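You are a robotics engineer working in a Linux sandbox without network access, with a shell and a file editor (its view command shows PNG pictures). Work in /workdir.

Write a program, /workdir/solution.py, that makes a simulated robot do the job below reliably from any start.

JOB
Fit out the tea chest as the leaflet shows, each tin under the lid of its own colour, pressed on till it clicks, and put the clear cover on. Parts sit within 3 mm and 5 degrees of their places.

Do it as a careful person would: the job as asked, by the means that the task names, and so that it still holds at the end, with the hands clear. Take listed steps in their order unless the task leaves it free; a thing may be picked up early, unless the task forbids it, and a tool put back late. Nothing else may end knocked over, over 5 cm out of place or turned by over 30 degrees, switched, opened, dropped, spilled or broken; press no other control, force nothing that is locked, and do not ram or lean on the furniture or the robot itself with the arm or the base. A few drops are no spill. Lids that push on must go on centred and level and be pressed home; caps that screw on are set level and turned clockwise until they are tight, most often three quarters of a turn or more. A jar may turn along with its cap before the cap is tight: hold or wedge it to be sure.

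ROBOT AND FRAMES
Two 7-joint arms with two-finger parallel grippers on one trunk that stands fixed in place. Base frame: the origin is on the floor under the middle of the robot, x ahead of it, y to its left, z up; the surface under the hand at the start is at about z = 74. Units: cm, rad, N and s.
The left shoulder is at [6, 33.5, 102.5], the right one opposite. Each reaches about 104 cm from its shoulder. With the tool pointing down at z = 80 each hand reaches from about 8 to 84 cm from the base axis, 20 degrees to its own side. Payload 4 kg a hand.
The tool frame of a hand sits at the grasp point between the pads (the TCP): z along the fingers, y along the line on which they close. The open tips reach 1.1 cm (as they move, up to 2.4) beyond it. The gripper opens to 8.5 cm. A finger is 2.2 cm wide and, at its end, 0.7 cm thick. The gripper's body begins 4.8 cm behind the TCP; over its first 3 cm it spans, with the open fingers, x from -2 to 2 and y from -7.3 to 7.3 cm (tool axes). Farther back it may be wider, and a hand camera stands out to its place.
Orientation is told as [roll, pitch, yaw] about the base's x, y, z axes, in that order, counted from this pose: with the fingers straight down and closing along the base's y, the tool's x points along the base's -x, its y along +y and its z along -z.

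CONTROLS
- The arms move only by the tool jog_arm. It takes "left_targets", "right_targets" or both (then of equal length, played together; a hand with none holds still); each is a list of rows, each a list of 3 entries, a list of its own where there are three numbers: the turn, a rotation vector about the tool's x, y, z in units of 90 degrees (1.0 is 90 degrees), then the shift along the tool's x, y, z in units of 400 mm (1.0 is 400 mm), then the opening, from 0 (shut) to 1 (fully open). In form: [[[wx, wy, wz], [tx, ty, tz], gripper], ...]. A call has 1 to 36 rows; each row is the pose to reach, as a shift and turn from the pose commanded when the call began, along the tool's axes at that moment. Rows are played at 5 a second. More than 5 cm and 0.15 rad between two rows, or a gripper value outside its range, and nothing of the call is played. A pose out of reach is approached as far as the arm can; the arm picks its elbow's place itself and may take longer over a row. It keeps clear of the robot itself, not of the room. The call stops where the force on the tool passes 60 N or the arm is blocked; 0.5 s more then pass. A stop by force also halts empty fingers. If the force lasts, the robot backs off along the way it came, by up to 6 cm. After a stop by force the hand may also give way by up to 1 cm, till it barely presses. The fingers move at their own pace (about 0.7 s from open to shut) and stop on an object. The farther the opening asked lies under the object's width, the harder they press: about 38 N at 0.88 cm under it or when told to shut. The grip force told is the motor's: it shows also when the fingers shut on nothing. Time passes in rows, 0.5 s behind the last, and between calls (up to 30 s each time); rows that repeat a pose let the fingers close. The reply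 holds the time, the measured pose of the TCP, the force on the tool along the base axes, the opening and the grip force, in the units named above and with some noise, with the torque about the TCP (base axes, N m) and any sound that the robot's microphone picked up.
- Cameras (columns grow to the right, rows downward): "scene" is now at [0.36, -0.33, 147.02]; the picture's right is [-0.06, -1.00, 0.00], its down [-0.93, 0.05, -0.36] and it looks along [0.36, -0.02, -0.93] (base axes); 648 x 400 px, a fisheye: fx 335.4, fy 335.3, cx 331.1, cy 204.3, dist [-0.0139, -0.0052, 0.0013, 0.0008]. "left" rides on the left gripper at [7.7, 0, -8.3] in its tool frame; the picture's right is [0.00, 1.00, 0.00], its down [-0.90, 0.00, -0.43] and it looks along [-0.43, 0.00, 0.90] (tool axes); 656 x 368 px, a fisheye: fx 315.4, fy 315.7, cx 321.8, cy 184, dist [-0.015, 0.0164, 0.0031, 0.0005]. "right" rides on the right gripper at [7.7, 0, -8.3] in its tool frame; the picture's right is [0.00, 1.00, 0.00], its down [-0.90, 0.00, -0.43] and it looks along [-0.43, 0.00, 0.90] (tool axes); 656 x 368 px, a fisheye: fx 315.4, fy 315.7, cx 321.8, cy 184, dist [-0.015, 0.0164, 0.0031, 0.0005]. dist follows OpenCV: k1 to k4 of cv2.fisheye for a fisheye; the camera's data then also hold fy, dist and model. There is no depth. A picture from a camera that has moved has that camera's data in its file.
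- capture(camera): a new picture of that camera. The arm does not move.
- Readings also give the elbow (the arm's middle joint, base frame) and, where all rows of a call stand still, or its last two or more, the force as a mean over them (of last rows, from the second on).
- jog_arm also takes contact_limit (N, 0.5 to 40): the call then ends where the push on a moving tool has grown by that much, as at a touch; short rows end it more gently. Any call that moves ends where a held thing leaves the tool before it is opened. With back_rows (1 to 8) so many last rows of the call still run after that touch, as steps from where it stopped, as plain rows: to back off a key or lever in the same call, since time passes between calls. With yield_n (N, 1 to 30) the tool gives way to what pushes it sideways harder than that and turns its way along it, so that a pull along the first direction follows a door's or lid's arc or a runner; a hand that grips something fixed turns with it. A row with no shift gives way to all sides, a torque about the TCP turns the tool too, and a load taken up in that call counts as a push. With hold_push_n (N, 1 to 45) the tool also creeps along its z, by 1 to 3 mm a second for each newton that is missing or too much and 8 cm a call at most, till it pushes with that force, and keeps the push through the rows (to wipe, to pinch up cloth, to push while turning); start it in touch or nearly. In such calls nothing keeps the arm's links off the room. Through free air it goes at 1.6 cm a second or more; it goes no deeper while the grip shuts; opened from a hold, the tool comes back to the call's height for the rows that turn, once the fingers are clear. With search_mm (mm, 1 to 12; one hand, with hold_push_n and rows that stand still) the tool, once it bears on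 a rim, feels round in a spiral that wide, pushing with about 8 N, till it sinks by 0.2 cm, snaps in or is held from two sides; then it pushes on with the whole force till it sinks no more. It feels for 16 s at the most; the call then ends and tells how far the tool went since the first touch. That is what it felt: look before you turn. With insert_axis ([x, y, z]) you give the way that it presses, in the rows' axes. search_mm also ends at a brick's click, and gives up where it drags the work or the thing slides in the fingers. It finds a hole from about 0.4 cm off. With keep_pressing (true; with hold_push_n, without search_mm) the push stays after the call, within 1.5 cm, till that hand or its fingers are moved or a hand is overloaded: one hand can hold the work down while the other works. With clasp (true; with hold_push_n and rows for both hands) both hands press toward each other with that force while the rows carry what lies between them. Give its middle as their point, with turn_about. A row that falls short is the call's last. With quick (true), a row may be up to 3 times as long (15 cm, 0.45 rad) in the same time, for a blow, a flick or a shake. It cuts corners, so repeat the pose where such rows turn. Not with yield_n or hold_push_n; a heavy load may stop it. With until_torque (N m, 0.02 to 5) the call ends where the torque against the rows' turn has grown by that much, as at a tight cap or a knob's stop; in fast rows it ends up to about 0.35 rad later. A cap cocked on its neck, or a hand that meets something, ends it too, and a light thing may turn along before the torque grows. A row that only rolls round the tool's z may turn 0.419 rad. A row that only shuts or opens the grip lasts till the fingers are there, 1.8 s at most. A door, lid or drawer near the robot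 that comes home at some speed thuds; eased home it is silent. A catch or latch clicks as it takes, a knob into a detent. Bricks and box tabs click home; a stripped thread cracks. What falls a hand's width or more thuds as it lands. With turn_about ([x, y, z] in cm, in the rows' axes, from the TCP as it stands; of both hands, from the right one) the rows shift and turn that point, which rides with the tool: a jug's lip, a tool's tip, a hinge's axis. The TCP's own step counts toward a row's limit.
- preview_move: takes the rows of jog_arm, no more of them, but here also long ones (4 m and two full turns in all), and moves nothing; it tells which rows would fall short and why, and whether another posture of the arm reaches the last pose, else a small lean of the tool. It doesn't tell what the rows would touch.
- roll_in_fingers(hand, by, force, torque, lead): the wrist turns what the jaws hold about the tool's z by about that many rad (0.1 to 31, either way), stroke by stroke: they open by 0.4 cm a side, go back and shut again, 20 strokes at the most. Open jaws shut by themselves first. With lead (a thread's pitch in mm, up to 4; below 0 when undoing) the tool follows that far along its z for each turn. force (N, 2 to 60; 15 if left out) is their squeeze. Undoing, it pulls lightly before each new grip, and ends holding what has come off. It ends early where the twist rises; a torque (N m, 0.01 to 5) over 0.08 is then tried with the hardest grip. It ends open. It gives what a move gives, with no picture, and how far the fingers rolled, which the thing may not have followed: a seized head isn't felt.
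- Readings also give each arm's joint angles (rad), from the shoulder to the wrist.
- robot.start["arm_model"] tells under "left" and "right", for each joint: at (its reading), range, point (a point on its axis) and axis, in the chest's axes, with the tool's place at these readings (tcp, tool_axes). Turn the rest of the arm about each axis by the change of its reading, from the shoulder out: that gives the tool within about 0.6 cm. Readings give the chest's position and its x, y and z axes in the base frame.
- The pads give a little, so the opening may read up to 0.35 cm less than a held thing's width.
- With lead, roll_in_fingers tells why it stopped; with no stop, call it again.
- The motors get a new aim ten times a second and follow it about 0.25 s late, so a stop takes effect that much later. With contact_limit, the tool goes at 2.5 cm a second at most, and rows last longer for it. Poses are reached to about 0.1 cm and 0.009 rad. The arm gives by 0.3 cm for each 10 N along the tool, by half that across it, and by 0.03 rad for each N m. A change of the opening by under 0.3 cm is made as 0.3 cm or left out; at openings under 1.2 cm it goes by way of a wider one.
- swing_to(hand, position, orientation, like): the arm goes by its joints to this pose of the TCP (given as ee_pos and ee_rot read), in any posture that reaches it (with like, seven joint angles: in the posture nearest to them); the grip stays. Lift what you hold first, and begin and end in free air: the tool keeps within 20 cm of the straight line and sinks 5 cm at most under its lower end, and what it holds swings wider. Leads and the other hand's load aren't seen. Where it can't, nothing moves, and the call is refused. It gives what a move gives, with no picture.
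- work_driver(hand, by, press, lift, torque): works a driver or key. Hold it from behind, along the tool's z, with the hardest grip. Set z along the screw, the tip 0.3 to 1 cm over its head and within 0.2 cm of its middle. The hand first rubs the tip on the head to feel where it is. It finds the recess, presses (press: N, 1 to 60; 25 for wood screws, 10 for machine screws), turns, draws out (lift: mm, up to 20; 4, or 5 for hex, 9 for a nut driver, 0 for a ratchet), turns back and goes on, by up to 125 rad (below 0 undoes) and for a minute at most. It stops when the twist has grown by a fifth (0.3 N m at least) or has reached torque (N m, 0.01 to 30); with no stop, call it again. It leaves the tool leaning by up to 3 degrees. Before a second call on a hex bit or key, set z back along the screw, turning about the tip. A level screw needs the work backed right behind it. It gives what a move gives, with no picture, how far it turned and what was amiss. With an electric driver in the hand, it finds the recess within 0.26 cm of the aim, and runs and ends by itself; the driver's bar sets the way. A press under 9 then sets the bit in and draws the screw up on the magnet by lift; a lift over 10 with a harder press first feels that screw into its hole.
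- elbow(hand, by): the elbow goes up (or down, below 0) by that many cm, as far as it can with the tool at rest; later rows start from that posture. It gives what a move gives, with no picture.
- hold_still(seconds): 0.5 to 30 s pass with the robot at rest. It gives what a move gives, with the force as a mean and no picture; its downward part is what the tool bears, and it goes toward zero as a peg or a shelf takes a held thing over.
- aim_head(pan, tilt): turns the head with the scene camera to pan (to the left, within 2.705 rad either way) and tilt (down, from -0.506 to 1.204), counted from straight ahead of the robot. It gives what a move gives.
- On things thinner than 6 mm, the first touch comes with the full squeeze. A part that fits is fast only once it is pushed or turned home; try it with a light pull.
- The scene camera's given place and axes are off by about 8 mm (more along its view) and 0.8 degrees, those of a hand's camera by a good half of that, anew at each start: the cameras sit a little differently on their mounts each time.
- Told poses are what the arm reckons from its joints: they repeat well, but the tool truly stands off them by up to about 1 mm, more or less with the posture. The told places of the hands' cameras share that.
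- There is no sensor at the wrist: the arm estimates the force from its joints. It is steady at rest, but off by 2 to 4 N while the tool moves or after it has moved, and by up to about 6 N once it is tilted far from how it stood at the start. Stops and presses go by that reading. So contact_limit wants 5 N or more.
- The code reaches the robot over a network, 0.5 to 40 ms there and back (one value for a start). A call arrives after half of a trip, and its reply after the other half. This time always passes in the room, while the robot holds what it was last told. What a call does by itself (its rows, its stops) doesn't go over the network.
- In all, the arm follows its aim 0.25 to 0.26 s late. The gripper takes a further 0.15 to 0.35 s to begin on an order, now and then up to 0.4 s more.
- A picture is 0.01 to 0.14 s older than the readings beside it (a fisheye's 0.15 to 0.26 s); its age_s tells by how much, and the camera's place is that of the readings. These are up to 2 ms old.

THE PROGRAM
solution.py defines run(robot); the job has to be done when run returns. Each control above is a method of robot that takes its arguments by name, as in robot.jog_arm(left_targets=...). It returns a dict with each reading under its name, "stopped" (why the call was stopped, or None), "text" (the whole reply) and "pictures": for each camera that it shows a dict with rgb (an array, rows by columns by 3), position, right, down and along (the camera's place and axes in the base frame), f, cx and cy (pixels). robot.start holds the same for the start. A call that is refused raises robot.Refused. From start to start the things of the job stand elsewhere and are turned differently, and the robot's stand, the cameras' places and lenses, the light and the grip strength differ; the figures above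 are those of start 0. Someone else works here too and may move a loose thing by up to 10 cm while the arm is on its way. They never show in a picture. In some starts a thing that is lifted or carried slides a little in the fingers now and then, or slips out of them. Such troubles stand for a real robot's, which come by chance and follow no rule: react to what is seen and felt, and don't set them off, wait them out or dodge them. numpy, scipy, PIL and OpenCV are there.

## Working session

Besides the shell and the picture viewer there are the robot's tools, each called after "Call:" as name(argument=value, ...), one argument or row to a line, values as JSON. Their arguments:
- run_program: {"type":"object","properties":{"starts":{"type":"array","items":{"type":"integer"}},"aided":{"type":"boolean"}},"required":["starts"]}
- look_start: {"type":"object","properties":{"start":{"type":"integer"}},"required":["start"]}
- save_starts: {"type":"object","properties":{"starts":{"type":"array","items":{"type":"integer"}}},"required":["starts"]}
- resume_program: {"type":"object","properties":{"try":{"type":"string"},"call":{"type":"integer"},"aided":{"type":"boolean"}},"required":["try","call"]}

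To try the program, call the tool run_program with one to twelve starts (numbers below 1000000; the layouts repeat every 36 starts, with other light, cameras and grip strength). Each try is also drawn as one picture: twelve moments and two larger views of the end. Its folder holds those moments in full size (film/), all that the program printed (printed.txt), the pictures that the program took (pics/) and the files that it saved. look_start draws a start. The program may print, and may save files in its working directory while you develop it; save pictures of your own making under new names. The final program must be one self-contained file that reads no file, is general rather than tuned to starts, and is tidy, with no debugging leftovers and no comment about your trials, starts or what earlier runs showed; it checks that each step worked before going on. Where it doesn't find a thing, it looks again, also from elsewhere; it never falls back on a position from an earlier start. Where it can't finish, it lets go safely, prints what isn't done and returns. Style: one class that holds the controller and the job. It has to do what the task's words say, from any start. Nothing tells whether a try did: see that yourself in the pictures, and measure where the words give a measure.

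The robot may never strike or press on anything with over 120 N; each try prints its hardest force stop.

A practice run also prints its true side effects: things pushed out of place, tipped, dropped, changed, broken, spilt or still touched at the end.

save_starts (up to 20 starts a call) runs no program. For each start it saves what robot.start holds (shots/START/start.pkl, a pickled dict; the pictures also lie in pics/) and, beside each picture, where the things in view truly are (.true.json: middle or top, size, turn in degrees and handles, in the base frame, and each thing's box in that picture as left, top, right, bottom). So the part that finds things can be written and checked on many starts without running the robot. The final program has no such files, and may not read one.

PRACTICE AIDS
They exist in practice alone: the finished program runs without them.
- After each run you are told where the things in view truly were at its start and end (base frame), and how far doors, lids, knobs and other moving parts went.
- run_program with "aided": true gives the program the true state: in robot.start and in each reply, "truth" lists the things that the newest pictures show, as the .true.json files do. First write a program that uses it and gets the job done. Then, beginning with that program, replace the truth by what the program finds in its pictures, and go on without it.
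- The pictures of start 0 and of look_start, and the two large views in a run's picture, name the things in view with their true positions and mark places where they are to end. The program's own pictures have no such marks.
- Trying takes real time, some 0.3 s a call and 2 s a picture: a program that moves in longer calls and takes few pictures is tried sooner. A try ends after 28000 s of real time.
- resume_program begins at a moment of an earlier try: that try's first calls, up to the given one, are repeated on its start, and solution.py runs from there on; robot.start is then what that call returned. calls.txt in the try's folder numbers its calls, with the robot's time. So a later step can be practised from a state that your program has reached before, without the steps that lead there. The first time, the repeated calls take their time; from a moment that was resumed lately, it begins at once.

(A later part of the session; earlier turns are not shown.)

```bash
                                      key=lambda p: self.slot_contrast(views, p))
                return
            self.overview([self.chest])
        raise RuntimeError("the chest could not be measured")

    def slot_contrast(self, views, pose):
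        """How much darker than the rim beside them the slots are, with the chest at this pose."""
        slots = [(x, s * 6.4, RIM, 1, 0, 0) for x in SLOTS for s in (-1, 1)] + [(-12.0, 0, RIM, 0, 1, 0)]
        slots = np.array(slots)
        points = self.apply(pose, slots[:, None, :3] + np.array([[-0.8], [0], [0.8]]) * slots[:, None, 3:])
        contrast = 0.0
        for view in views:
            pixels = self.project(view, points)
            seen = self.inside(view, pixels, 3).all(1)
            seen &= ~self.hidden(view.pose[:3, 3], points[:, 1], view.fingers)
            light = np.log(self.sample(view.rgb, pixels).mean(2).clip(5))[seen]
            contrast += (np.minimum(light[:, 0], light[:, 2]) - light[:, 1]).sum()
        return contrast

    def locate(self, view, part):
        """Measure a part that lies about where it was last seen; gives whether it was found."""
        if part.kind in HALF_LENGTH:
            pose, score = self.search(view, self.rack, self.rack.pose[:3, 3])
            if score < 0.5:
                return False
            self.note(self.rack, pose)
            pose = part.pose
        else:
            pose, score = self.search(view, part, part.pose[:3, 3])
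            if score < 0.5:
                return False
        part.pose, share = self.fit_flat(view, part, pose)
        return share > 0.5

    # ---------------------------------------------------------------- planning a grasp

    def grasps(self, part):
        """Ways to hold a part: cost, width, and the tool's pose in the part's frame."""
        kind, width = part.kind, WIDTH[part.kind]
        spots = {"short": [(0, 1.9, 0), (0, 1.9, PI)], "long": [(-1.95, 1.9, 0), (4.65, 1.9, PI)],
                 "tin": [(0, 4.2, 0)], "lid": [(0, 0.25, 0)],
                 "scoop": [(-2.5, 0.5, 0), (-2.5, 0.5, PI)], "cover": [(0, 4.7, 0), (0, 4.7, PI)]}[kind]
        for x, z, yaw in spots:
            for lean in (0, 0.1, -0.1, 0.2, -0.2, 0.3, -0.3, 0.4, 0.5):
                lift = 0 if kind in HALF_LENGTH else 1.1 * abs(np.sin(lean))
                pose = self.frame(x, 0, z + lift, yaw, lean) @ self.frame(z=self.tip(width)) @ TOOL_DOWN
                yield 4 * abs(lean), width, pose

    def homes(self, part):
        """The poses that a part may have in the chest."""
        turns = {"short": (0, PI), "cover": (0, PI), "long": (0,), "scoop": (0,)}.get(
            part.kind, PI / 4 + np.arange(4) * PI / 2)
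        return [self.chest.pose @ part.home @ self.frame(yaw=turn) for turn in turns]

    def reach_cost(self, hand, pose, lift):
        return 5 * max(self.strain(hand, pose), self.strain(hand, self.raised(pose, lift)))

    def plan(self, part):
        """The best hand and grasp for taking the part from where it is to where it belongs."""
        is_round = part.kind in ("tin", "lid")
        turns = np.arange(24) * PI / 12 if is_round else [0]
        tilts = (0, 0.03, -0.03, 0.06, -0.06, 0.09, -0.09) if part.kind in HALF_LENGTH else [0]
        scenery = self.scenery(part)
        options = []
        for cost, width, grasp in self.grasps(part):
            opening = width + OPENING[part.kind] - WIDTH[part.kind]
            points = np.r_[self.hand_points(opening), self.hand_points(width)]
            tips = self.apply(grasp, self.tip(width) * UP)
            picks = [part.pose @ self.frame(*tips, turn, 0, tilt) @ self.frame(*-tips) @ grasp
                     for turn in turns for tilt in tilts]
            room = self.clearance(np.array([self.apply(p, points) for p in picks]), scenery).min(1)
            extras = 6 * np.maximum(0, 1.2 - room) + 30 * np.abs(np.tile(tilts, len(turns)))
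            for hand in SIDE:
                places = [home @ grasp for home in self.homes(part)]
                costs = [self.reach_cost(hand, p, 5) for p in places]
                twists = np.array([self.twist(hand, p) for p in places])
                now = self.twist(hand, self.aim[hand])
                for pick, extra in zip(picks, extras):
                    twist = self.twist(hand, pick)
                    total = (cost + extra + self.reach_cost(hand, pick, 4) + 0.1 * abs(twist - now)
                             + 0.01 * norm(self.to_wrist(hand, pick))
                             + min(costs + 0.15 * np.abs(twists - twist) + 0.15 * np.abs(twists - PI)))
                    options.append(SimpleNamespace(cost=total, hand=hand, pick=pick, grasp=grasp,
                                                   width=width, opening=opening))
        return min(options, key=lambda option: option.cost)

    # ---------------------------------------------------------------- picking up

    def holds(self, hand):
        part = self.held[hand]
        return part is not None and abs(self.state[hand + "_width"] - part.width + 0.05) < 0.4

    def pick(self, part):
        """Look at the part from just above, take it and lift it; gives the hand, or None."""
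        plan = self.plan(part)
        for _ in range(5):
            hand = plan.hand
            self.take_over(hand)
            self.opening[hand] = 8.5
            self.travel(hand, self.within_reach(hand, self.raised(plan.pick, 6.5)))
            expected = part.pose
            if not self.locate(self.look(hand), part):
                if self.overview([self.rack if part.kind in HALF_LENGTH else part]):
                    return None
                plan = self.plan(part)
                continue
            plan = self.plan(part)
            if plan.hand == hand and norm((part.pose - expected)[:3, 3]) < 3.5:
                break
        else:
            return None
        self.opening[hand] = plan.opening
        height = SOLIDS[part.kind][-1 if part.kind == "tin" else 0][6] + part.pose[2, 3]
        above = self.raised(plan.pick, height + 1.2 - self.lowest(hand, plan.pick))
        if abs(self.twist(hand, above) - self.twist(hand, self.aim[hand])) > 0.5:
            self.travel(hand, above)
        else:
            self.move(hand, above, rest=2)
        if not self.move(hand, plan.pick, step=0.5, contact_limit=10):
            self.move(hand, self.raised(self.aim[hand], 3))
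            return None
        self.set_opening(hand, max(0, plan.width - 1.0))
        part.grip = inv(self.tool(hand)) @ part.pose
        nominal = inv(plan.grasp)
        nominal[[0, 2], 3] = part.grip[[0, 2], 3]
        part.grip, part.width = nominal, plan.width
        self.held[hand] = part
        if self.holds(hand):
            self.move(hand, self.within_reach(hand, self.raised(self.aim[hand], 2.0)), step=0.7)
        if not self.holds(hand):
            self.release(hand)
            return None
        part.pose = None
        return hand

    def release(self, hand, by=1.0):
        """Open the fingers a little and draw them up and away."""
        part, self.held[hand] = self.held[hand], None
        self.set_opening(hand, max(self.state[hand + "_width"], part.width) + by)
        self.move(hand, self.within_reach(hand, self.raised(self.aim[hand], 3.5)), step=1.2)

    # ---------------------------------------------------------------- putting in place

    def measure_grip(self, view, part):
        """Find how the part sits in the fingers; gives whether it was seen there."""
        pivot = inv(part.grip) @ self.frame(z=self.tip(part.width) - 0.5)
        spin = 0 if part.kind in ("tin", "lid") else 0.01
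        pose, share, _ = self.fit([view], part, view.tool @ part.grip, (0.2, 0.1, 0.1, spin, 0.01, 0.003),
                                  (10, 6, 4, 3), pivot)
        if share > 0.5:
            part.grip = inv(view.tool) @ pose
        part.pose = view.tool @ part.grip
        return share > 0.5

    def measure_chest(self, view):
        pose, share = self.fit_flat(view, self.chest, self.chest.pose, (6, 4, 3, 2))
        if share > 0.5:
            self.note(self.chest, pose)
        return share > 0.5

    def place(self, hand, part):
        """Carry the part to the chest, line it up by sight and put it in; gives whether it is home."""
        now = self.twist(hand, self.aim[hand])
        home = min(self.homes(part), key=lambda h: self.reach_cost(hand, h @ inv(part.grip), 5)
                   + 0.15 * abs(self.twist(hand, h @ inv(part.grip)) - now)
                   + 0.15 * abs(self.twist(hand, h @ inv(part.grip)) - PI))
        home = inv(self.chest.pose) @ home
        depth = {"lid": 1.1, "cover": 3.5, "tin": 3.45}.get(part.kind, RIM - FLOOR)
        for _ in range(3):
            hover = self.raised(self.chest.pose @ home @ inv(part.grip), depth + 2.5)
            if part.kind == "lid":
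                hover = self.raised(hover, 1.0) @ self.frame(x=-3.0)
            part.pose = None
            self.travel(hand, self.within_reach(hand, hover))
            if not self.holds(hand):
                return False
            view = self.look(hand)
            self.measure_grip(view, part)
            self.measure_chest(view)
            target = self.chest.pose @ home
            if part.kind == "lid":
                tin = self.tins[part.colour]
                pose, share = self.fit_flat(view, tin, tin.pose)
                if share > 0.5:
                    tin.pose = pose
                target[:2, 3] = tin.pose[:2, 3]
            goal = target @ inv(part.grip)
            self.move(hand, self.raised(goal, depth + 0.5), step=1.2, rest=2)
            self.move(hand, self.raised(goal, -0.4), step=0.4, contact_limit=8)
            short = self.tool(hand)[2, 3] - goal[2, 3]
            if part.kind == "lid" and short < 0.9:
                self.jog(hand, [self.aim[hand]] * 8, hold_push_n=28)
                self.aim[hand] = self.tool(hand)
                short = self.tool(hand)[2, 3] - goal[2, 3]
            if not self.holds(hand):
                return False
            if short < 0.25:
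                part.pose = target
                self.release(hand, 0.5 if part.kind == "scoop" else 1.0)
                return True
            self.move(hand, self.raised(goal, depth + 1), step=0.7)
        return False

    # ---------------------------------------------------------------- the job

    def install(self, part):
        for _ in range(3):
            hand = self.pick(part)
            if hand is None:
                continue
            if self.place(hand, part):
                part.done = True
                return
            break
        raise RuntimeError(f"the {part.name} could not be put in its place")

    def run(self):
        try:
            missing = self.overview([self.chest, self.rack, self.leaflet, *self.parts[4:]])
            if missing:
                raise RuntimeError("not found: " + ", ".join(t.name for t in missing))
            for hand in ("right", "left"):
                self.calibrate(hand)
            for part in self.parts:
                self.install(part)
        except (RuntimeError, self.robot.Refused) as trouble:
            print("Stopped:", trouble)
        for hand in SIDE:
            self.park(hand)
        left = [part.name for part in self.parts if not part.done]
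        print("Not done: " + ", ".join(left) if left else "The tea chest is fitted out.")


def run(robot):
    TeaChestJob(robot).run()
E
cat > dev/off.py <<'E'
import sys,pickle,json,glob,time; sys.path.insert(0,'/workdir/dev')
import numpy as np, cv2
from types import SimpleNamespace as NS
import job; from job import *
np.set_printoptions(precision=2,suppress=True,linewidth=170)
def start(i): return TeaChestJob(NS(start=pickle.load(open(f'/workdir/shots/{i}/start.pkl','rb'))))
def draw(J,view,kind,pose,im=None,s=2,col=None):
    if im is None: im=cv2.resize((255*(view.rgb[:,:,::-1]/255.)**0.75).astype(np.uint8),None,fx=s,fy=s,interpolation=cv2.INTER_CUBIC)
    if kind is None: return im
    e=J.outline(kind,J.apply(inv(pose),view.pose[:3,3]))
    for u,k in zip(J.project(view,J.apply(pose,e[:,:3])),e[:,9]):
        cv2.circle(im,tuple(int(round(x*16)) for x in (u+0.5)*s-0.5),12,col or [(255,0,255),(255,255,0),(0,255,255),(0,0,255)][int(k)],-1,cv2.LINE_AA,4)
    return im
E
cat > dev/t5.py <<'E'
from off import *
for i in map(int,sys.argv[1:]):
    J=start(i); v=J.view_of('scene',J.robot.start['pictures']['scene'])
    T={t['name']:t for t in json.load(open(f'/workdir/shots/{i}/pics/000_scene.true.json'))['things']}
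    t0=time.time(); out=[]
    for th in [J.chest,J.rack,J.leaflet,*J.parts[4:]]:
        p,s=J.search(v,th); f=J.figures(p)
        n={'chest':'tea chest','scoop':'tea scoop','cover':'clear chest cover','tin':f'{th.colour} tea tin','lid':f'{th.colour} tin lid','rack':'long divider'}.get(th.kind)
        if th.kind=='rack': f=J.figures(p@J.frame(0,4.5))
        if n in T:
            e=norm(f[:2]-T[n]['centre'][:2]); dy=(np.degrees(f[3])-T[n]['yaw']-(90 if th.kind=='scoop' else 0)+90)%180-90
            out.append(f"{th.name}:{s:.2f}/{e:.1f}"+('' if th.colour else f'/{dy:.0f}')+('!!' if e>3 else ''))
        else: out.append(f"{th.name}:{s:.2f}@{f[0]:.0f},{f[1]:.0f}"+('' if th.colour else f',{np.degrees(f[3]):.0f}'))
    print(i,f'{time.time()-t0:.1f}s',' '.join(out))
E
cd dev; python3 t5.py 1 2 3 4 5 6 7 8 9 10 11
```

```text
1 1.3s chest:0.78/0.6/0 rack:0.73/0.6/1 leaflet:0.83@83,-2,-91 red tin:0.93/0.2 green tin:0.96/0.3 yellow tin:0.86/0.2 blue tin:0.93/0.0 white tin:0.91/0.1 purple tin:0.95/0.5 red lid:0.91/1.3 green lid:0.99/0.6 yellow lid:0.98/1.0 blue lid:0.98@67,-18 white lid:0.97@43,-28 purple lid:0.97@52,-36 scoop:0.25/33.3/66!! cover:0.91/1.5/13
2 1.3s chest:0.79/0.6/-1 rack:0.74/1.4/-4 leaflet:0.75@78,2,-92 red tin:0.94/0.7 green tin:0.95/0.2 yellow tin:0.86/0.9 blue tin:0.96/0.5 white tin:0.87/0.4 purple tin:0.95/0.7 red lid:0.96/0.7 green lid:0.99/0.6 yellow lid:0.98/0.7 blue lid:0.99@51,-26 white lid:0.97@31,-22 purple lid:0.98@43,-2 scoop:0.48/20.7/-38!! cover:0.81/61.5/90!!
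3 1.2s chest:0.78/0.6/-0 rack:0.83/1.0/1 leaflet:0.84@79,-0,-91 red tin:0.93/1.0 green tin:0.98/1.0 yellow tin:0.90/1.1 blue tin:0.85/1.3 white tin:0.92/1.1 purple tin:0.96/1.0 red lid:0.94/0.3 green lid:0.99/0.2 yellow lid:0.98/0.7 blue lid:0.99@56,-18 white lid:0.96@60,-36 purple lid:0.98@35,-20 scoop:0.76/0.5/10 cover:0.92/0.2/6
4 1.2s chest:0.78/0.9/0 rack:0.50/2.7/16 leaflet:0.85@87,-6,-89 red tin:0.93/1.7 green tin:0.98/1.8 yellow tin:0.76/1.2 blue tin:0.95/1.3 white tin:0.90/1.4 purple tin:0.97/1.4 red lid:0.93/0.9 green lid:0.99/1.7 yellow lid:0.99/1.0 blue lid:0.98@46,-34 white lid:0.96@64,-25 purple lid:0.91@81,-9 scoop:0.83/1.3/9 cover:0.79/40.9/-41!!
5 1.2s chest:0.76/0.1/-1 rack:0.42/3.2/-39!! leaflet:0.85@79,1,-91 red tin:0.88/1.5 green tin:0.97/1.0 yellow tin:0.74/1.5 blue tin:0.35/62.1!! white tin:0.88/1.2 purple tin:0.95/1.1 red lid:0.92/1.5 green lid:0.99/0.7 yellow lid:0.99/0.6 blue lid:0.99@42,-10 white lid:0.95@75,-22 purple lid:0.98@52,-18 scoop:0.71/0.7/2 cover:0.80/45.2/-60!!
6 1.2s chest:0.78/1.2/1 rack:0.43/3.9/43!! leaflet:0.71@81,2,-89 red tin:0.88/2.2 green tin:0.99/1.4 yellow tin:0.79/1.2 blue tin:0.97/1.5 white tin:0.86/1.7 purple tin:0.97/1.5 red lid:0.90/2.4 green lid:0.98/1.9 yellow lid:0.98/1.6 blue lid:0.98@51,-31 white lid:0.97@43,-12 purple lid:0.94@76,-13 scoop:0.50/53.1/-73!! cover:0.80/56.0/-71!!
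7 1.2s chest:0.79/0.1/-2 rack:0.85/0.9/0 leaflet:0.85@80,6,-89 red tin:0.94/0.7 green tin:0.97/0.7 yellow tin:0.64/1.0 blue tin:0.97/0.6 white tin:0.90/0.9 purple tin:0.94/0.8 red lid:0.92/0.5 green lid:0.99/1.2 yellow lid:0.97/0.8 blue lid:0.98@36,-27 white lid:0.97@42,-18 purple lid:0.94@72,-1 scoop:0.74/0.6/9 cover:0.80/57.5/45!!
8 1.2s chest:0.75/1.6/0 rack:0.83/2.0/2 leaflet:0.84@81,-1,-91 red tin:0.95/2.1 green tin:0.97/1.9 yellow tin:0.47/2.3 blue tin:0.95/1.8 white tin:0.88/1.9 purple tin:0.91/1.9 red lid:0.93/1.8 green lid:0.99/2.5 yellow lid:0.98/1.7 blue lid:0.99@46,-1 white lid:0.96@73,-4 purple lid:0.97@59,-30 scoop:0.47/22.0/30!! cover:0.81/37.2/60!!
9 1.2s chest:0.76/0.8/-2 rack:0.41/5.2/44!! leaflet:0.83@84,1,-90 red tin:0.92/0.8 green tin:0.96/0.6 yellow tin:0.49/1.2 blue tin:0.94/1.4 white tin:0.89/0.7 purple tin:0.96/1.0 red lid:0.91/0.4 green lid:0.98/0.7 yellow lid:0.97/0.4 blue lid:0.98@47,-15 white lid:0.97@55,-30 purple lid:0.97@65,-22 scoop:0.53/6.8/-20!! cover:0.81/43.6/74!!
10 1.2s chest:0.77/1.0/2 rack:0.53/51.5/49!! leaflet:0.85@84,-3,-89 red tin:0.95/1.1 green tin:0.98/0.8 yellow tin:0.86/0.9 blue tin:0.96/1.1 white tin:0.92/1.1 purple tin:0.97/1.1 red lid:0.92/0.5 green lid:0.99/1.0 yellow lid:0.97/0.7 blue lid:0.98@46,-34 white lid:0.96@54,-47 purple lid:0.94@74,-12 scoop:0.82/1.0/3 cover:0.82/67.0/54!!
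11 1.2s chest:0.78/0.6/0 rack:0.87/0.8/1 leaflet:0.80@80,-5,-93 red tin:0.92/1.2 green tin:0.96/0.7 yellow tin:0.86/1.0 blue tin:0.94/1.1 white tin:0.88/0.8 purple tin:0.96/1.0 red lid:0.93/0.3 green lid:0.99/0.6 yellow lid:0.96/0.6 blue lid:0.99@63,-37 white lid:0.96@44,-35 purple lid:0.96@50,-57 scoop:0.84/0.8/2 cover:0.84/0.5/-2
```

```bash
cd /workdir && ls . dev runs && wc -l dev/job.py
```

```text
.:
dev
pics
runs
shots
solution.py
start0

dev:
a.png
b.png
ba.py
ba_x.pkl
base.py
job.py
off.py
s.png
sheet.py
t1.py
t2.py
t3.py
t4.py
t5.py
vis.py

runs:
002_start1
003_start0
004_start0
005_start0
005_start1
903 dev/job.py
```

```bash
cd /workdir && sed -n 1,400p dev/job.py
```

```text
"""Fit out the tea chest as its leaflet shows: dividers, tins, lids, scoop, cover.

Lengths are in cm, angles in rad. A pose is a 4x4 matrix. A part's frame has its origin in the
middle of its underside, z up. The chest's x points to the scoop's bay and its y to the back row.
"""
from types import SimpleNamespace

import cv2
import numpy as np
from scipy.ndimage import gaussian_filter1d
from scipy.spatial.transform import Rotation

PI = np.pi
UP = np.array([0.0, 0.0, 1.0])
inv = np.linalg.inv
norm = np.linalg.norm

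# The robot.
SIDE = {"left": 1, "right": -1}
TOOL_DOWN = np.diag([-1.0, 1.0, -1.0, 1.0])
WRIST_LENGTH = 30.95
REACH_MIN, REACH_MAX = 25.5, 72.3
CAMERA_PLACE, CAMERA_TILT = (7.7, 0.0, -8.25), 0.445
TABLE = 74.0
CLEAR = TABLE + 8.0

# The kit, as the leaflet shows it.
FLOOR, LEDGE, RIM = 0.75, 2.72, 4.2
BASE_HALF, LIP_HALF, INSIDE_HALF = (13.65, 8.05), (12.75, 7.13), (11.84, 6.24)
SLOTS = (-5.6, 0.9, 7.4)
LONG_PLACE, SCOOP_PLACE = -1.85, 10.15
CELLS = {"red": (-8.85, 3.25), "green": (-2.35, 3.25), "yellow": (4.15, 3.25),
         "blue": (-8.85, -3.25), "white": (-2.35, -3.25), "purple": (4.15, -3.25)}
HALF_LENGTH = {"short": 6.55, "long": 10.3}
RACK_ROWS, RACK_FLOOR = (-4.5, -1.5, 1.5, 4.5), 1.8
LID_SEAT = 4.1

# Solids of a thing: middle x, y, half length, half width, corner radius, bottom, top.
SOLIDS = {
    "short": [(0, 0, 6.55, 0.25, 0, 0, 3.4)],
    "long": [(0, 0, 10.3, 0.25, 0, 0, 3.4)],
    "tin": [(0, 0, 0, 0, 2.6, 0, 4.1), (0, 0, 0, 0, 2.45, 4.1, 5.2)],
    "lid": [(0, 0, 0, 0, 2.75, 0, 1.3)],
    "scoop": [(-1.4, 0, 3.6, 0.6, 0, 0, 1.6), (3.55, 0, 0, 0, 1.45, 0, 2.2)],
    "cover": [(0, 0, 3.0, 0.7, 0, 4.5, 6.0), (0, 0, 13.45, 7.85, 0, 0, 4.5)],
    "rack": [(0, 0, 5.8, 6.2, 0, 0, 1.8), (-4.9, 0, 0.8, 5.7, 0, 1.8, 2.8),
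             (4.9, 0, 0.8, 5.7, 0, 1.8, 2.8)],
    "leaflet": [(0, 10 + d / 2, 16.7, 10 - d / 2, 0, 0, d + 1) for d in range(0, 20, 2)],
    "chest": [(0, 0, *BASE_HALF, 0, 0, FLOOR)] + [
        wall for (a, b), top in ((BASE_HALF, LEDGE), (LIP_HALF, RIM)) for s in (-1, 1) for wall in (
            (s * (a + INSIDE_HALF[0]) / 2, 0, (a - INSIDE_HALF[0]) / 2, b, 0, 0, top),
            (0, s * (b + INSIDE_HALF[1]) / 2, a, (b - INSIDE_HALF[1]) / 2, 0, 0, top))],
}
# Width between the pads when held, and the opening on the way in.
WIDTH = {"short": 0.5, "long": 0.5, "tin": 4.9, "lid": 5.5, "scoop": 1.2, "cover": 1.4}
OPENING = {"short": 1.9, "long": 1.9, "tin": 6.9, "lid": 7.1, "scoop": 3.4, "cover": 3.8}

# Colours in log units from the table's: red less green, blue less green, darkest, brightest.
COLOURS = [
    ("table", 0, 0, -0.7, 0.3), ("table", 0.09, 0.05, -0.1, 0.3),
    ("red", 1.3, 0.05, -1.0, 0), ("green", -0.42, -0.42, -1.0, 0),
    ("yellow", 0.4, -1.05, -0.5, 0.45), ("blue", -0.35, 0.62, -0.9, 0),
    ("purple", 0.56, 0.75, -0.8, 0.1), ("white", 0.25, 0.06, 0, 0.9),
    ("wood", 0.62, -0.32, -1.2, 0.1), ("wood", 0.78, -0.6, -1.7, -0.6),
    ("pale", 0.4, -0.22, -0.15, 0.7), ("tea", 0.43, 0.01, -0.85, -0.5),
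    ("tea", 0.13, -0.31, -0.55, -0.25), ("brass", 0.2, -0.75, -1.1, -0.5),
    ("brass", 0.7, -1.35, -1.4, -0.3), ("dark", 0.13, 0.09, -2.5, -0.9),
]
# Kinds of edge, told by what falls from its inner to its outer side.
REDNESS, BRIGHTNESS, DARKNESS, ANY = range(4)


class TeaChestJob:
    """Sees, plans and moves; holds all that is known of the things on the table."""

    def __init__(self, robot):
        self.robot = robot
        self.state = dict(robot.start)
        self.aim = {hand: self.tool(hand) for hand in SIDE}
        self.opening = {hand: 8.5 for hand in SIDE}
        self.held = {hand: None for hand in SIDE}
        mount = np.eye(4)
        mount[:3, :3] = Rotation.from_euler("zy", [PI / 2, -CAMERA_TILT]).as_matrix()
        mount[:3, 3] = CAMERA_PLACE
        self.mount = {hand: mount for hand in SIDE}
        self.chest, self.rack, self.leaflet = (self.thing(k) for k in ("chest", "rack", "leaflet"))
        self.dividers = [self.thing("short", home=(x, 0, FLOOR, PI / 2)) for x in SLOTS]
        self.dividers.append(self.thing("long", home=(LONG_PLACE, 0, FLOOR)))
        self.tins = {c: self.thing("tin", c, (*at, FLOOR)) for c, at in CELLS.items()}
        self.lids = {c: self.thing("lid", c, (*at, FLOOR + LID_SEAT)) for c, at in CELLS.items()}
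        self.scoop = self.thing("scoop", home=(SCOOP_PLACE, 0, FLOOR, PI / 2))
        self.cover = self.thing("cover", home=(0, 0, LEDGE))
        self.parts = [*self.dividers, *self.tins.values(), *self.lids.values(),
                      self.scoop, self.cover]

    def thing(self, kind, colour=None, home=()):
        name = {"short": "short divider", "long": "long divider"}.get(kind, kind)
        return SimpleNamespace(kind=kind, colour=colour, name=f"{colour} {name}" if colour else name,
                               home=self.frame(*home), pose=None, grip=None, done=False)

    # ---------------------------------------------------------------- geometry

    @staticmethod
    def frame(x=0.0, y=0.0, z=0.0, yaw=0.0, pitch=0.0, roll=0.0):
        pose = np.eye(4)
        pose[:3, :3] = Rotation.from_euler("xyz", [roll, pitch, yaw]).as_matrix()
        pose[:3, 3] = x, y, z
        return pose

    @staticmethod
    def figures(pose):
        """The x, y, z, yaw, pitch and roll that frame() makes this pose of."""
        return np.r_[pose[:3, 3], Rotation.from_matrix(pose[:3, :3]).as_euler("xyz")[::-1]]

    @staticmethod
    def apply(pose, points):
        return np.asarray(points, float) @ pose[:3, :3].T + pose[:3, 3]

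    def raised(self, pose, by):
        return self.frame(z=by) @ pose

    @staticmethod
    def tip(width):
        """How far the fingertips reach beyond the TCP at this opening."""
        return np.sqrt(5.71 ** 2 - (width / 2 - 0.55) ** 2) - 3.26

    def hand_solids(self, width):
        """The fingers and their links, in the tool's frame."""
        tip, half = self.tip(width), width / 2
        return [solid for s in (-1, 1) for solid in (
            (0, s * (half + 0.35), 1.25, 0.45, 0, tip - 4, tip + 0.1),
            (0, s * (half + 1.0), 0.9, 0.45, 0, tip - 4, tip - 0.9),
            (0, s * (half + 2.2), 2.1, 2.3, 0, -8, tip - 3.3))]

    def hand_points(self, width):
        """Outer points of the hand and its camera, in the tool's frame."""
        tip, half = self.tip(width), width / 2
        rows = [(1.1, half, tip), (1.1, half + 0.7, tip), (0.8, half + 1.3, tip - 1.2),
                (1.5, half + 2.2, tip - 3), (2, half + 3.3, tip - 4.2), (2, 7.3, -4.8),
                (4.5, 4.5, -9), (4.5, 4.5, -20)]
        points = [(i * x, j * y, z) for x, y, z in rows for i in (-1, 0, 1) for j in (-1, 1)]
        points += [(x, y, z) for x in (6, 10.5) for y in (-5, 0, 5) for z in (-6, -12)]
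        return np.array(points)

    def scenery(self, *without):
        """Pose and solids of all things whose place is known."""
        things = [self.chest, self.rack, self.leaflet, *self.parts]
        return [(t.pose, SOLIDS[t.kind]) for t in things
                if t.pose is not None and not any(t is w for w in without)]

    def clearance(self, points, scenery):
        """Each point's distance from the nearest solid."""
        least = np.full(points.shape[:-1], 99.0)
        for pose, solids in scenery:
            p = self.apply(inv(pose), points)
            for x, y, a, b, radius, low, high in solids:
                d = np.abs(p[..., :2] - (x, y)) - (a, b)
                side = norm(np.maximum(d, 0), axis=-1) + np.minimum(d.max(-1), 0) - radius
                over = np.maximum(p[..., 2] - high, low - p[..., 2])
                outside = np.hypot(np.maximum(side, 0), np.maximum(over, 0))
                least = np.minimum(least, outside + np.minimum(np.maximum(side, over), 0))
        return least

    def hidden(self, eye, points, scenery):
        """Which points have a solid between them and the eye."""
        covered = np.zeros(len(points), bool)
        for pose, solids in scenery:
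            back = inv(pose)
            origin = self.apply(back, eye)
            ray = self.apply(back, points) - origin
            ray[np.abs(ray) < 1e-9] = 1e-9
            for x, y, a, b, radius, low, high in solids:
                near = (np.array([x - a - radius, y - b - radius, low]) - origin) / ray
                far = (np.array([x + a + radius, y + b + radius, high]) - origin) / ray
                enter = np.maximum(np.minimum(near, far).max(1), 0)
                leave = np.minimum(np.maximum(near, far).min(1), 1)
                if radius:
                    offset, flat = origin[:2] - (x, y), (ray[:, :2] ** 2).sum(1)
                    middle = -(ray[:, :2] @ offset) / flat
                    half = np.sqrt(np.maximum(middle ** 2 - (offset @ offset - radius ** 2) / flat, 0))
                    enter, leave = np.maximum(enter, middle - half), np.minimum(leave, middle + half)
                covered |= (leave - enter) * norm(ray, axis=1) > 0.03
        return covered

    # ---------------------------------------------------------------- pictures

    def look(self, camera):
        """A new picture with what is needed to measure in it."""
        return self.view_of(camera, self.robot.capture(camera=camera)["pictures"][camera])

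    def view_of(self, camera, picture):
        view = SimpleNamespace(camera=camera, lens=picture, rgb=picture["rgb"].astype(np.float32),
                               shares=None, fingers=[])
        if camera == "scene":
            view.pose = np.eye(4)
            view.pose[:3] = np.column_stack([picture[k] for k in ("right", "down", "along", "position")])
        else:
            view.tool = self.tool(camera)
            view.pose = view.tool @ self.mount[camera]
            view.fingers = [(view.tool, self.hand_solids(self.state[camera + "_width"]))]
        return view

    @staticmethod
    def project(view, points, pose=None):
        pose = view.pose if pose is None else pose
        q = (points - pose[:3, 3]) @ pose[:3, :3]
        radius = np.hypot(q[..., 0], q[..., 1]) + 1e-9
        angle = np.arctan2(radius, q[..., 2])
        lens = view.lens
        scale = angle * np.polyval([*lens["dist"][::-1], 1], angle ** 2) / radius
        return np.stack([lens["cx"] + lens["f"] * scale * q[..., 0],
                         lens["cy"] + lens["fy"] * scale * q[..., 1]], -1)

    @staticmethod
    def inside(view, pixels, margin):
        height, width = view.rgb.shape[:2]
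        offset = np.abs(pixels - (width / 2, height / 2))
        return ((offset < (width / 2 - margin, height / 2 - margin)).all(-1)
                & (norm(offset, axis=-1) < 0.5 * width))

    @staticmethod
    def sample(image, pixels):
        flat = pixels.reshape(len(pixels), -1, 2).astype(np.float32)
        values = cv2.remap(image, flat[..., 0], flat[..., 1], cv2.INTER_CUBIC,
                           borderMode=cv2.BORDER_REPLICATE)
        return values.reshape(pixels.shape[:-1] + image.shape[2:])

    def colour_shares(self, view):
        """For each colour a picture of how well the pixels match it, balanced on the table."""
        if view.shares is None:
            log = np.log(cv2.GaussianBlur(view.rgb, (0, 0), 0.7) + 6)
            red, blue, light = log[..., 0] - log[..., 1], log[..., 2] - log[..., 1], log.mean(2)
            table = (-0.31, -0.04, np.log(95))
            for radius in (0.16, 0.1, 0.07):
                on = (np.hypot(red - table[0], 1.3 * (blue - table[1])) < radius) & (light > 3.8)
                if on.sum() > 1000:
                    table = [np.median(channel[on]) for channel in (red, blue, light)]
            red, blue, light = red - table[0], blue - table[1], light - table[2]
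            likeness = {}
            for name, r, b, darkest, brightest in COLOURS:
                spread = 0.06 + 0.15 * np.hypot(r, b)
                miss = ((red - r) ** 2 + (blue - b) ** 2) / spread ** 2
                miss += ((light - np.clip(light, darkest, brightest)) / 0.15) ** 2
                likeness[name] = np.maximum(likeness.get(name, 0), np.exp(-miss / 2))
            total = sum(likeness.values()) + 1e-3
            view.shares = {name: (v / total).astype(np.float32) for name, v in likeness.items()}
        return view.shares

    # ---------------------------------------------------------------- finding things by colour

    def marks(self, thing):
        """Groups of points on and round a thing, each with the colours to be seen there.

        The x axis of a round thing is taken to point at the camera.
        """
        def grid(xs, ys, zs):
            return np.array([(x, y, z) for x in xs for y in ys for z in zs], float)

        def ring(radius, z, span=PI, x=0.0, n=12):
            a = (np.arange(n) + 0.5) / n * 2 * span - span
            return np.column_stack([x + radius * np.cos(a), radius * np.sin(a), np.full(n, z)])

        def border(a, b, z, n=5):
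            steps = np.linspace(-0.85, 0.85, n)
            return np.r_[grid(a * steps, (-b, b), [z]), grid((-a, a), b * steps, [z])]

        if thing.kind == "tin":
            return [(np.r_[ring(1.9, 5.1), ring(0.8, 5.1, n=3)], ["tea"]),
                    (np.vstack([ring(2.6, z, 1.0, n=5) for z in (0.6, 2.0, 3.4)]), [thing.colour]),
                    (ring(3.5, 0, 1.6, n=8), ["table", "wood", "pale"])]
        if thing.kind == "lid":
            return [(np.r_[ring(2.3, 1.3), ring(1.0, 1.3, n=4)], [thing.colour]),
                    (ring(3.8, 0.6), ["table", "wood", "pale", "tea"])]
        if thing.kind == "scoop":
            return [(grid(np.linspace(-4.4, 1.2, 6), (-0.25, 0.25), [1.1]), ["wood"]),
                    (ring(0.8, 1.6, x=3.55, n=8), ["brass", "yellow"]),
                    (np.r_[grid((-4, -2, 0), (-1.9, 1.9), [0.8]), grid((-6.2, 6.4), [0], [0.9])],
                     ["table"])]
        if thing.kind == "cover":
            return [(grid(np.linspace(-2.5, 2.5, 6), (-0.3, 0.3), [5.4]), ["wood"]),
                    (border(4.3, 2.0, 5.2, 3), ["table", "white"]),
                    (grid((-4.3, 4.3), (-0.4, 0.4), [5.2]), ["table", "white"])]
        if thing.kind == "chest":
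            return [(np.r_[border(12.3, 6.7, RIM, 7), border(13.0, 7.4, 1.0, 7)], ["wood"]),
                    (np.r_[border(15.2, 9.6, 0), border(14.4, 8.8, RIM)], ["table"])]
        if thing.kind == "leaflet":
            across = np.linspace(-15.8, 15.8, 9)
            return [(np.r_[grid(across, [0.6], [0.6]), grid((-15.8, 15.8), [3], [3])], ["white"]),
                    (grid(np.linspace(-15, 15, 7), [9], [9]), ["white"]),
                    (np.r_[grid(across, [-0.8], [0]), grid((-17.6, 17.6), (0, 1.5), [0])], ["table"])]
        racked = [(HALF_LENGTH[d.kind], y) for d, y in zip(self.dividers, RACK_ROWS) if not d.done]
        return [(np.vstack([grid(np.array([-0.93, -0.6, -0.25, 0.25, 0.6, 0.93]) * half, [y], [5.1])
                            for half, y in racked]), ["pale"]),
                (grid((-9.5, -8, 8, 9.5), [RACK_ROWS[-1]], (3.9, 4.9)), ["pale"]),
                (border(5.0, 5.4, 1.2, 3), ["wood", "pale"]),
                (np.r_[grid((-8.2, 8.2), RACK_ROWS[:2], [3.5]), grid((-4, 0, 4), [-8.3], [1.5]),
                       grid((-11.6, 11.6), [RACK_ROWS[-1]], [4.2])], ["table"])]

    def match(self, view, marks, places, height):
        """How well the colours fit with the thing at each of these x, y and yaw: 0 to 1."""
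        shares = self.colour_shares(view)
        turn = np.exp(1j * places[:, 2:])
        score = np.ones(len(places))
        for points, names in marks:
            flat = places[:, :1] + 1j * places[:, 1:2] + turn * (points[:, 0] + 1j * points[:, 1])
            world = np.stack([flat.real, flat.imag, np.broadcast_to(points[:, 2] + height, flat.shape)], -1)
            pixels = self.project(view, world)
            seen = self.inside(view, pixels, 2)
            seen &= ~self.hidden(view.pose[:3, 3], world.reshape(-1, 3), view.fingers).reshape(seen.shape)
            values = np.clip(self.sample(sum(shares[n] for n in names), pixels), 0, 1)
            score *= (values * seen).sum(1) / np.maximum(seen.sum(1), 0.6 * len(points))
        return score ** (1 / len(marks))

    def search(self, view, thing, near=None, within=13.0, height=TABLE):
        """The pose at which the thing's colours fit the picture best, and how well."""
        marks, eye = self.marks(thing), view.pose[:3, 3]
        is_round = thing.kind in ("tin", "lid")
        step = 1.5 if thing.kind in ("chest", "leaflet") else 0.8
        (x0, x1), (y0, y1) = (15, 100), (-65, 65)
        if near is not None:
            (x0, x1), (y0, y1) = near[:2, None] + [-within, within]
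        spots = np.stack(np.meshgrid(np.arange(x0, x1, step), np.arange(y0, y1, step)), -1).reshape(-1, 2)
        yaws = np.arange(1 if is_round else 36) * PI / 18
        if thing.kind == "leaflet":
            yaws = np.linspace(-0.3, 0.3, 7) - PI / 2

        def rate(places, groups):
            if is_round:
                places[:, 2] = np.arctan2(eye[1] - places[:, 1], eye[0] - places[:, 0])
            return np.concatenate([self.match(view, groups, places[i:i + 20000], height)
                                   for i in range(0, len(places), 20000)])

        points, names = marks[0]
        seeds = np.column_stack([spots, np.zeros(len(spots))])
        if thing.kind not in ("chest", "leaflet"):
            middle = np.array([(x, y, points[0, 2]) for x in (-1, 0, 1) for y in (-1, 0, 1)])
            spots = spots[np.argsort(-rate(seeds, [(middle, names)]))[:2500]]
        places = np.array([(*spot, yaw) for spot in spots for yaw in yaws])
        places = places[np.argsort(-rate(places, [(points[::3], names)]))[:6000]]
        best = places[np.argsort(-rate(places, marks))[:6]]
        steps = np.array([(x, y, t) for x in (-1, 0, 1) for y in (-1, 0, 1) for t in (-1, 0, 1)])
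        for size in (0.6, 0.4, 0.3, 0.15):
            places = (best[:, None] + steps * size * (step, step, 0.15)).reshape(-1, 3)
            scores = rate(places, marks).reshape(len(best), -1)
            best = places.reshape(len(best), -1, 3)[np.arange(len(best)), scores.argmax(1)]
        x, y, yaw = best[scores.max(1).argmax()]
        return self.frame(x, y, height, yaw), scores.max()

    # ---------------------------------------------------------------- measuring things by edges

    @staticmethod
    def box_edges(eye, x, a, b, z, back, front, inward=False):
        """Points on the four level edges of a box at height z: place, tangent, outward, kind.

        An edge is of the kind `front` where the face under it shows, and else of the kind `back`.
        """
        rows = []
        for out, along, reach, half in (((1, 0, 0), (0, 1, 0), a, b), ((-1, 0, 0), (0, 1, 0), a, b),
                                        ((0, 1, 0), (1, 0, 0), b, a), ((0, -1, 0), (1, 0, 0), b, a)):
            out, along = np.array(out, float), np.array(along, float)
            end = max(half - 0.35, 0.3 * half)
            for s in np.linspace(-end, end, max(4, int(half * 4))):
                point = np.array([x, 0, z]) + out * reach + along * s
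                normal = -out if inward else out
                facing = (eye - point) @ normal / norm(eye - point)
                kind = front if facing > 0.12 else back if facing < 0.02 else None
                if kind is not None:
                    rows.append([*point, *along, *normal, kind])
        return rows

    @staticmethod
    def round_edges(eye, x, radius, z, back, front):
        """The same for a circle."""
        rows = []
        for angle in np.arange(48) * PI / 24:
            out = np.array([np.cos(angle), np.sin(angle), 0])
            point = np.array([x, 0, z]) + out * radius
            facing = (eye - point) @ out / norm(eye - point)
            kind = back if back == front or facing < 0.02 else front if facing > 0.12 else None
            if kind is not None:
                rows.append([*point, -out[1], out[0], 0, *out, kind])
        return rows

    def outline(self, kind, eye):
        """The edges of a thing that can be measured from this eye, in the thing's frame."""
        box, circle = self.box_edges, self.round_edges
        if kind == "chest":
            rows = (box(eye, 0, *BASE_HALF, 0, None, REDNESS)
                    + box(eye, 0, *BASE_HALF, LEDGE, REDNESS, BRIGHTNESS)
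                    + box(eye, 0, *LIP_HALF, RIM, REDNESS, BRIGHTNESS)
                    + box(eye, 0, *INSIDE_HALF, RIM, None, BRIGHTNESS, True))
            rows = [r for r in rows if r[9] != REDNESS or r[2] == 0 or not self.hidden(
                np.array(r[:3]) + 0.08 * np.array(r[6:9]), [2 * np.array(r[:3]) - eye],
                [(np.eye(4), [(0, 0, *BASE_HALF, 0, 0, LEDGE)])])[0]]
        elif kind in HALF_LENGTH:
            rows = box(eye, 0, HALF_LENGTH[kind], 0.25, 3.4, BRIGHTNESS, BRIGHTNESS)
            rows = [r for r in rows if kind == "long" or abs(r[0]) > 0.7]
        elif kind == "tin":
            rows = circle(eye, 0, 2.29, 5.17, DARKNESS, DARKNESS)
        elif kind == "lid":
```

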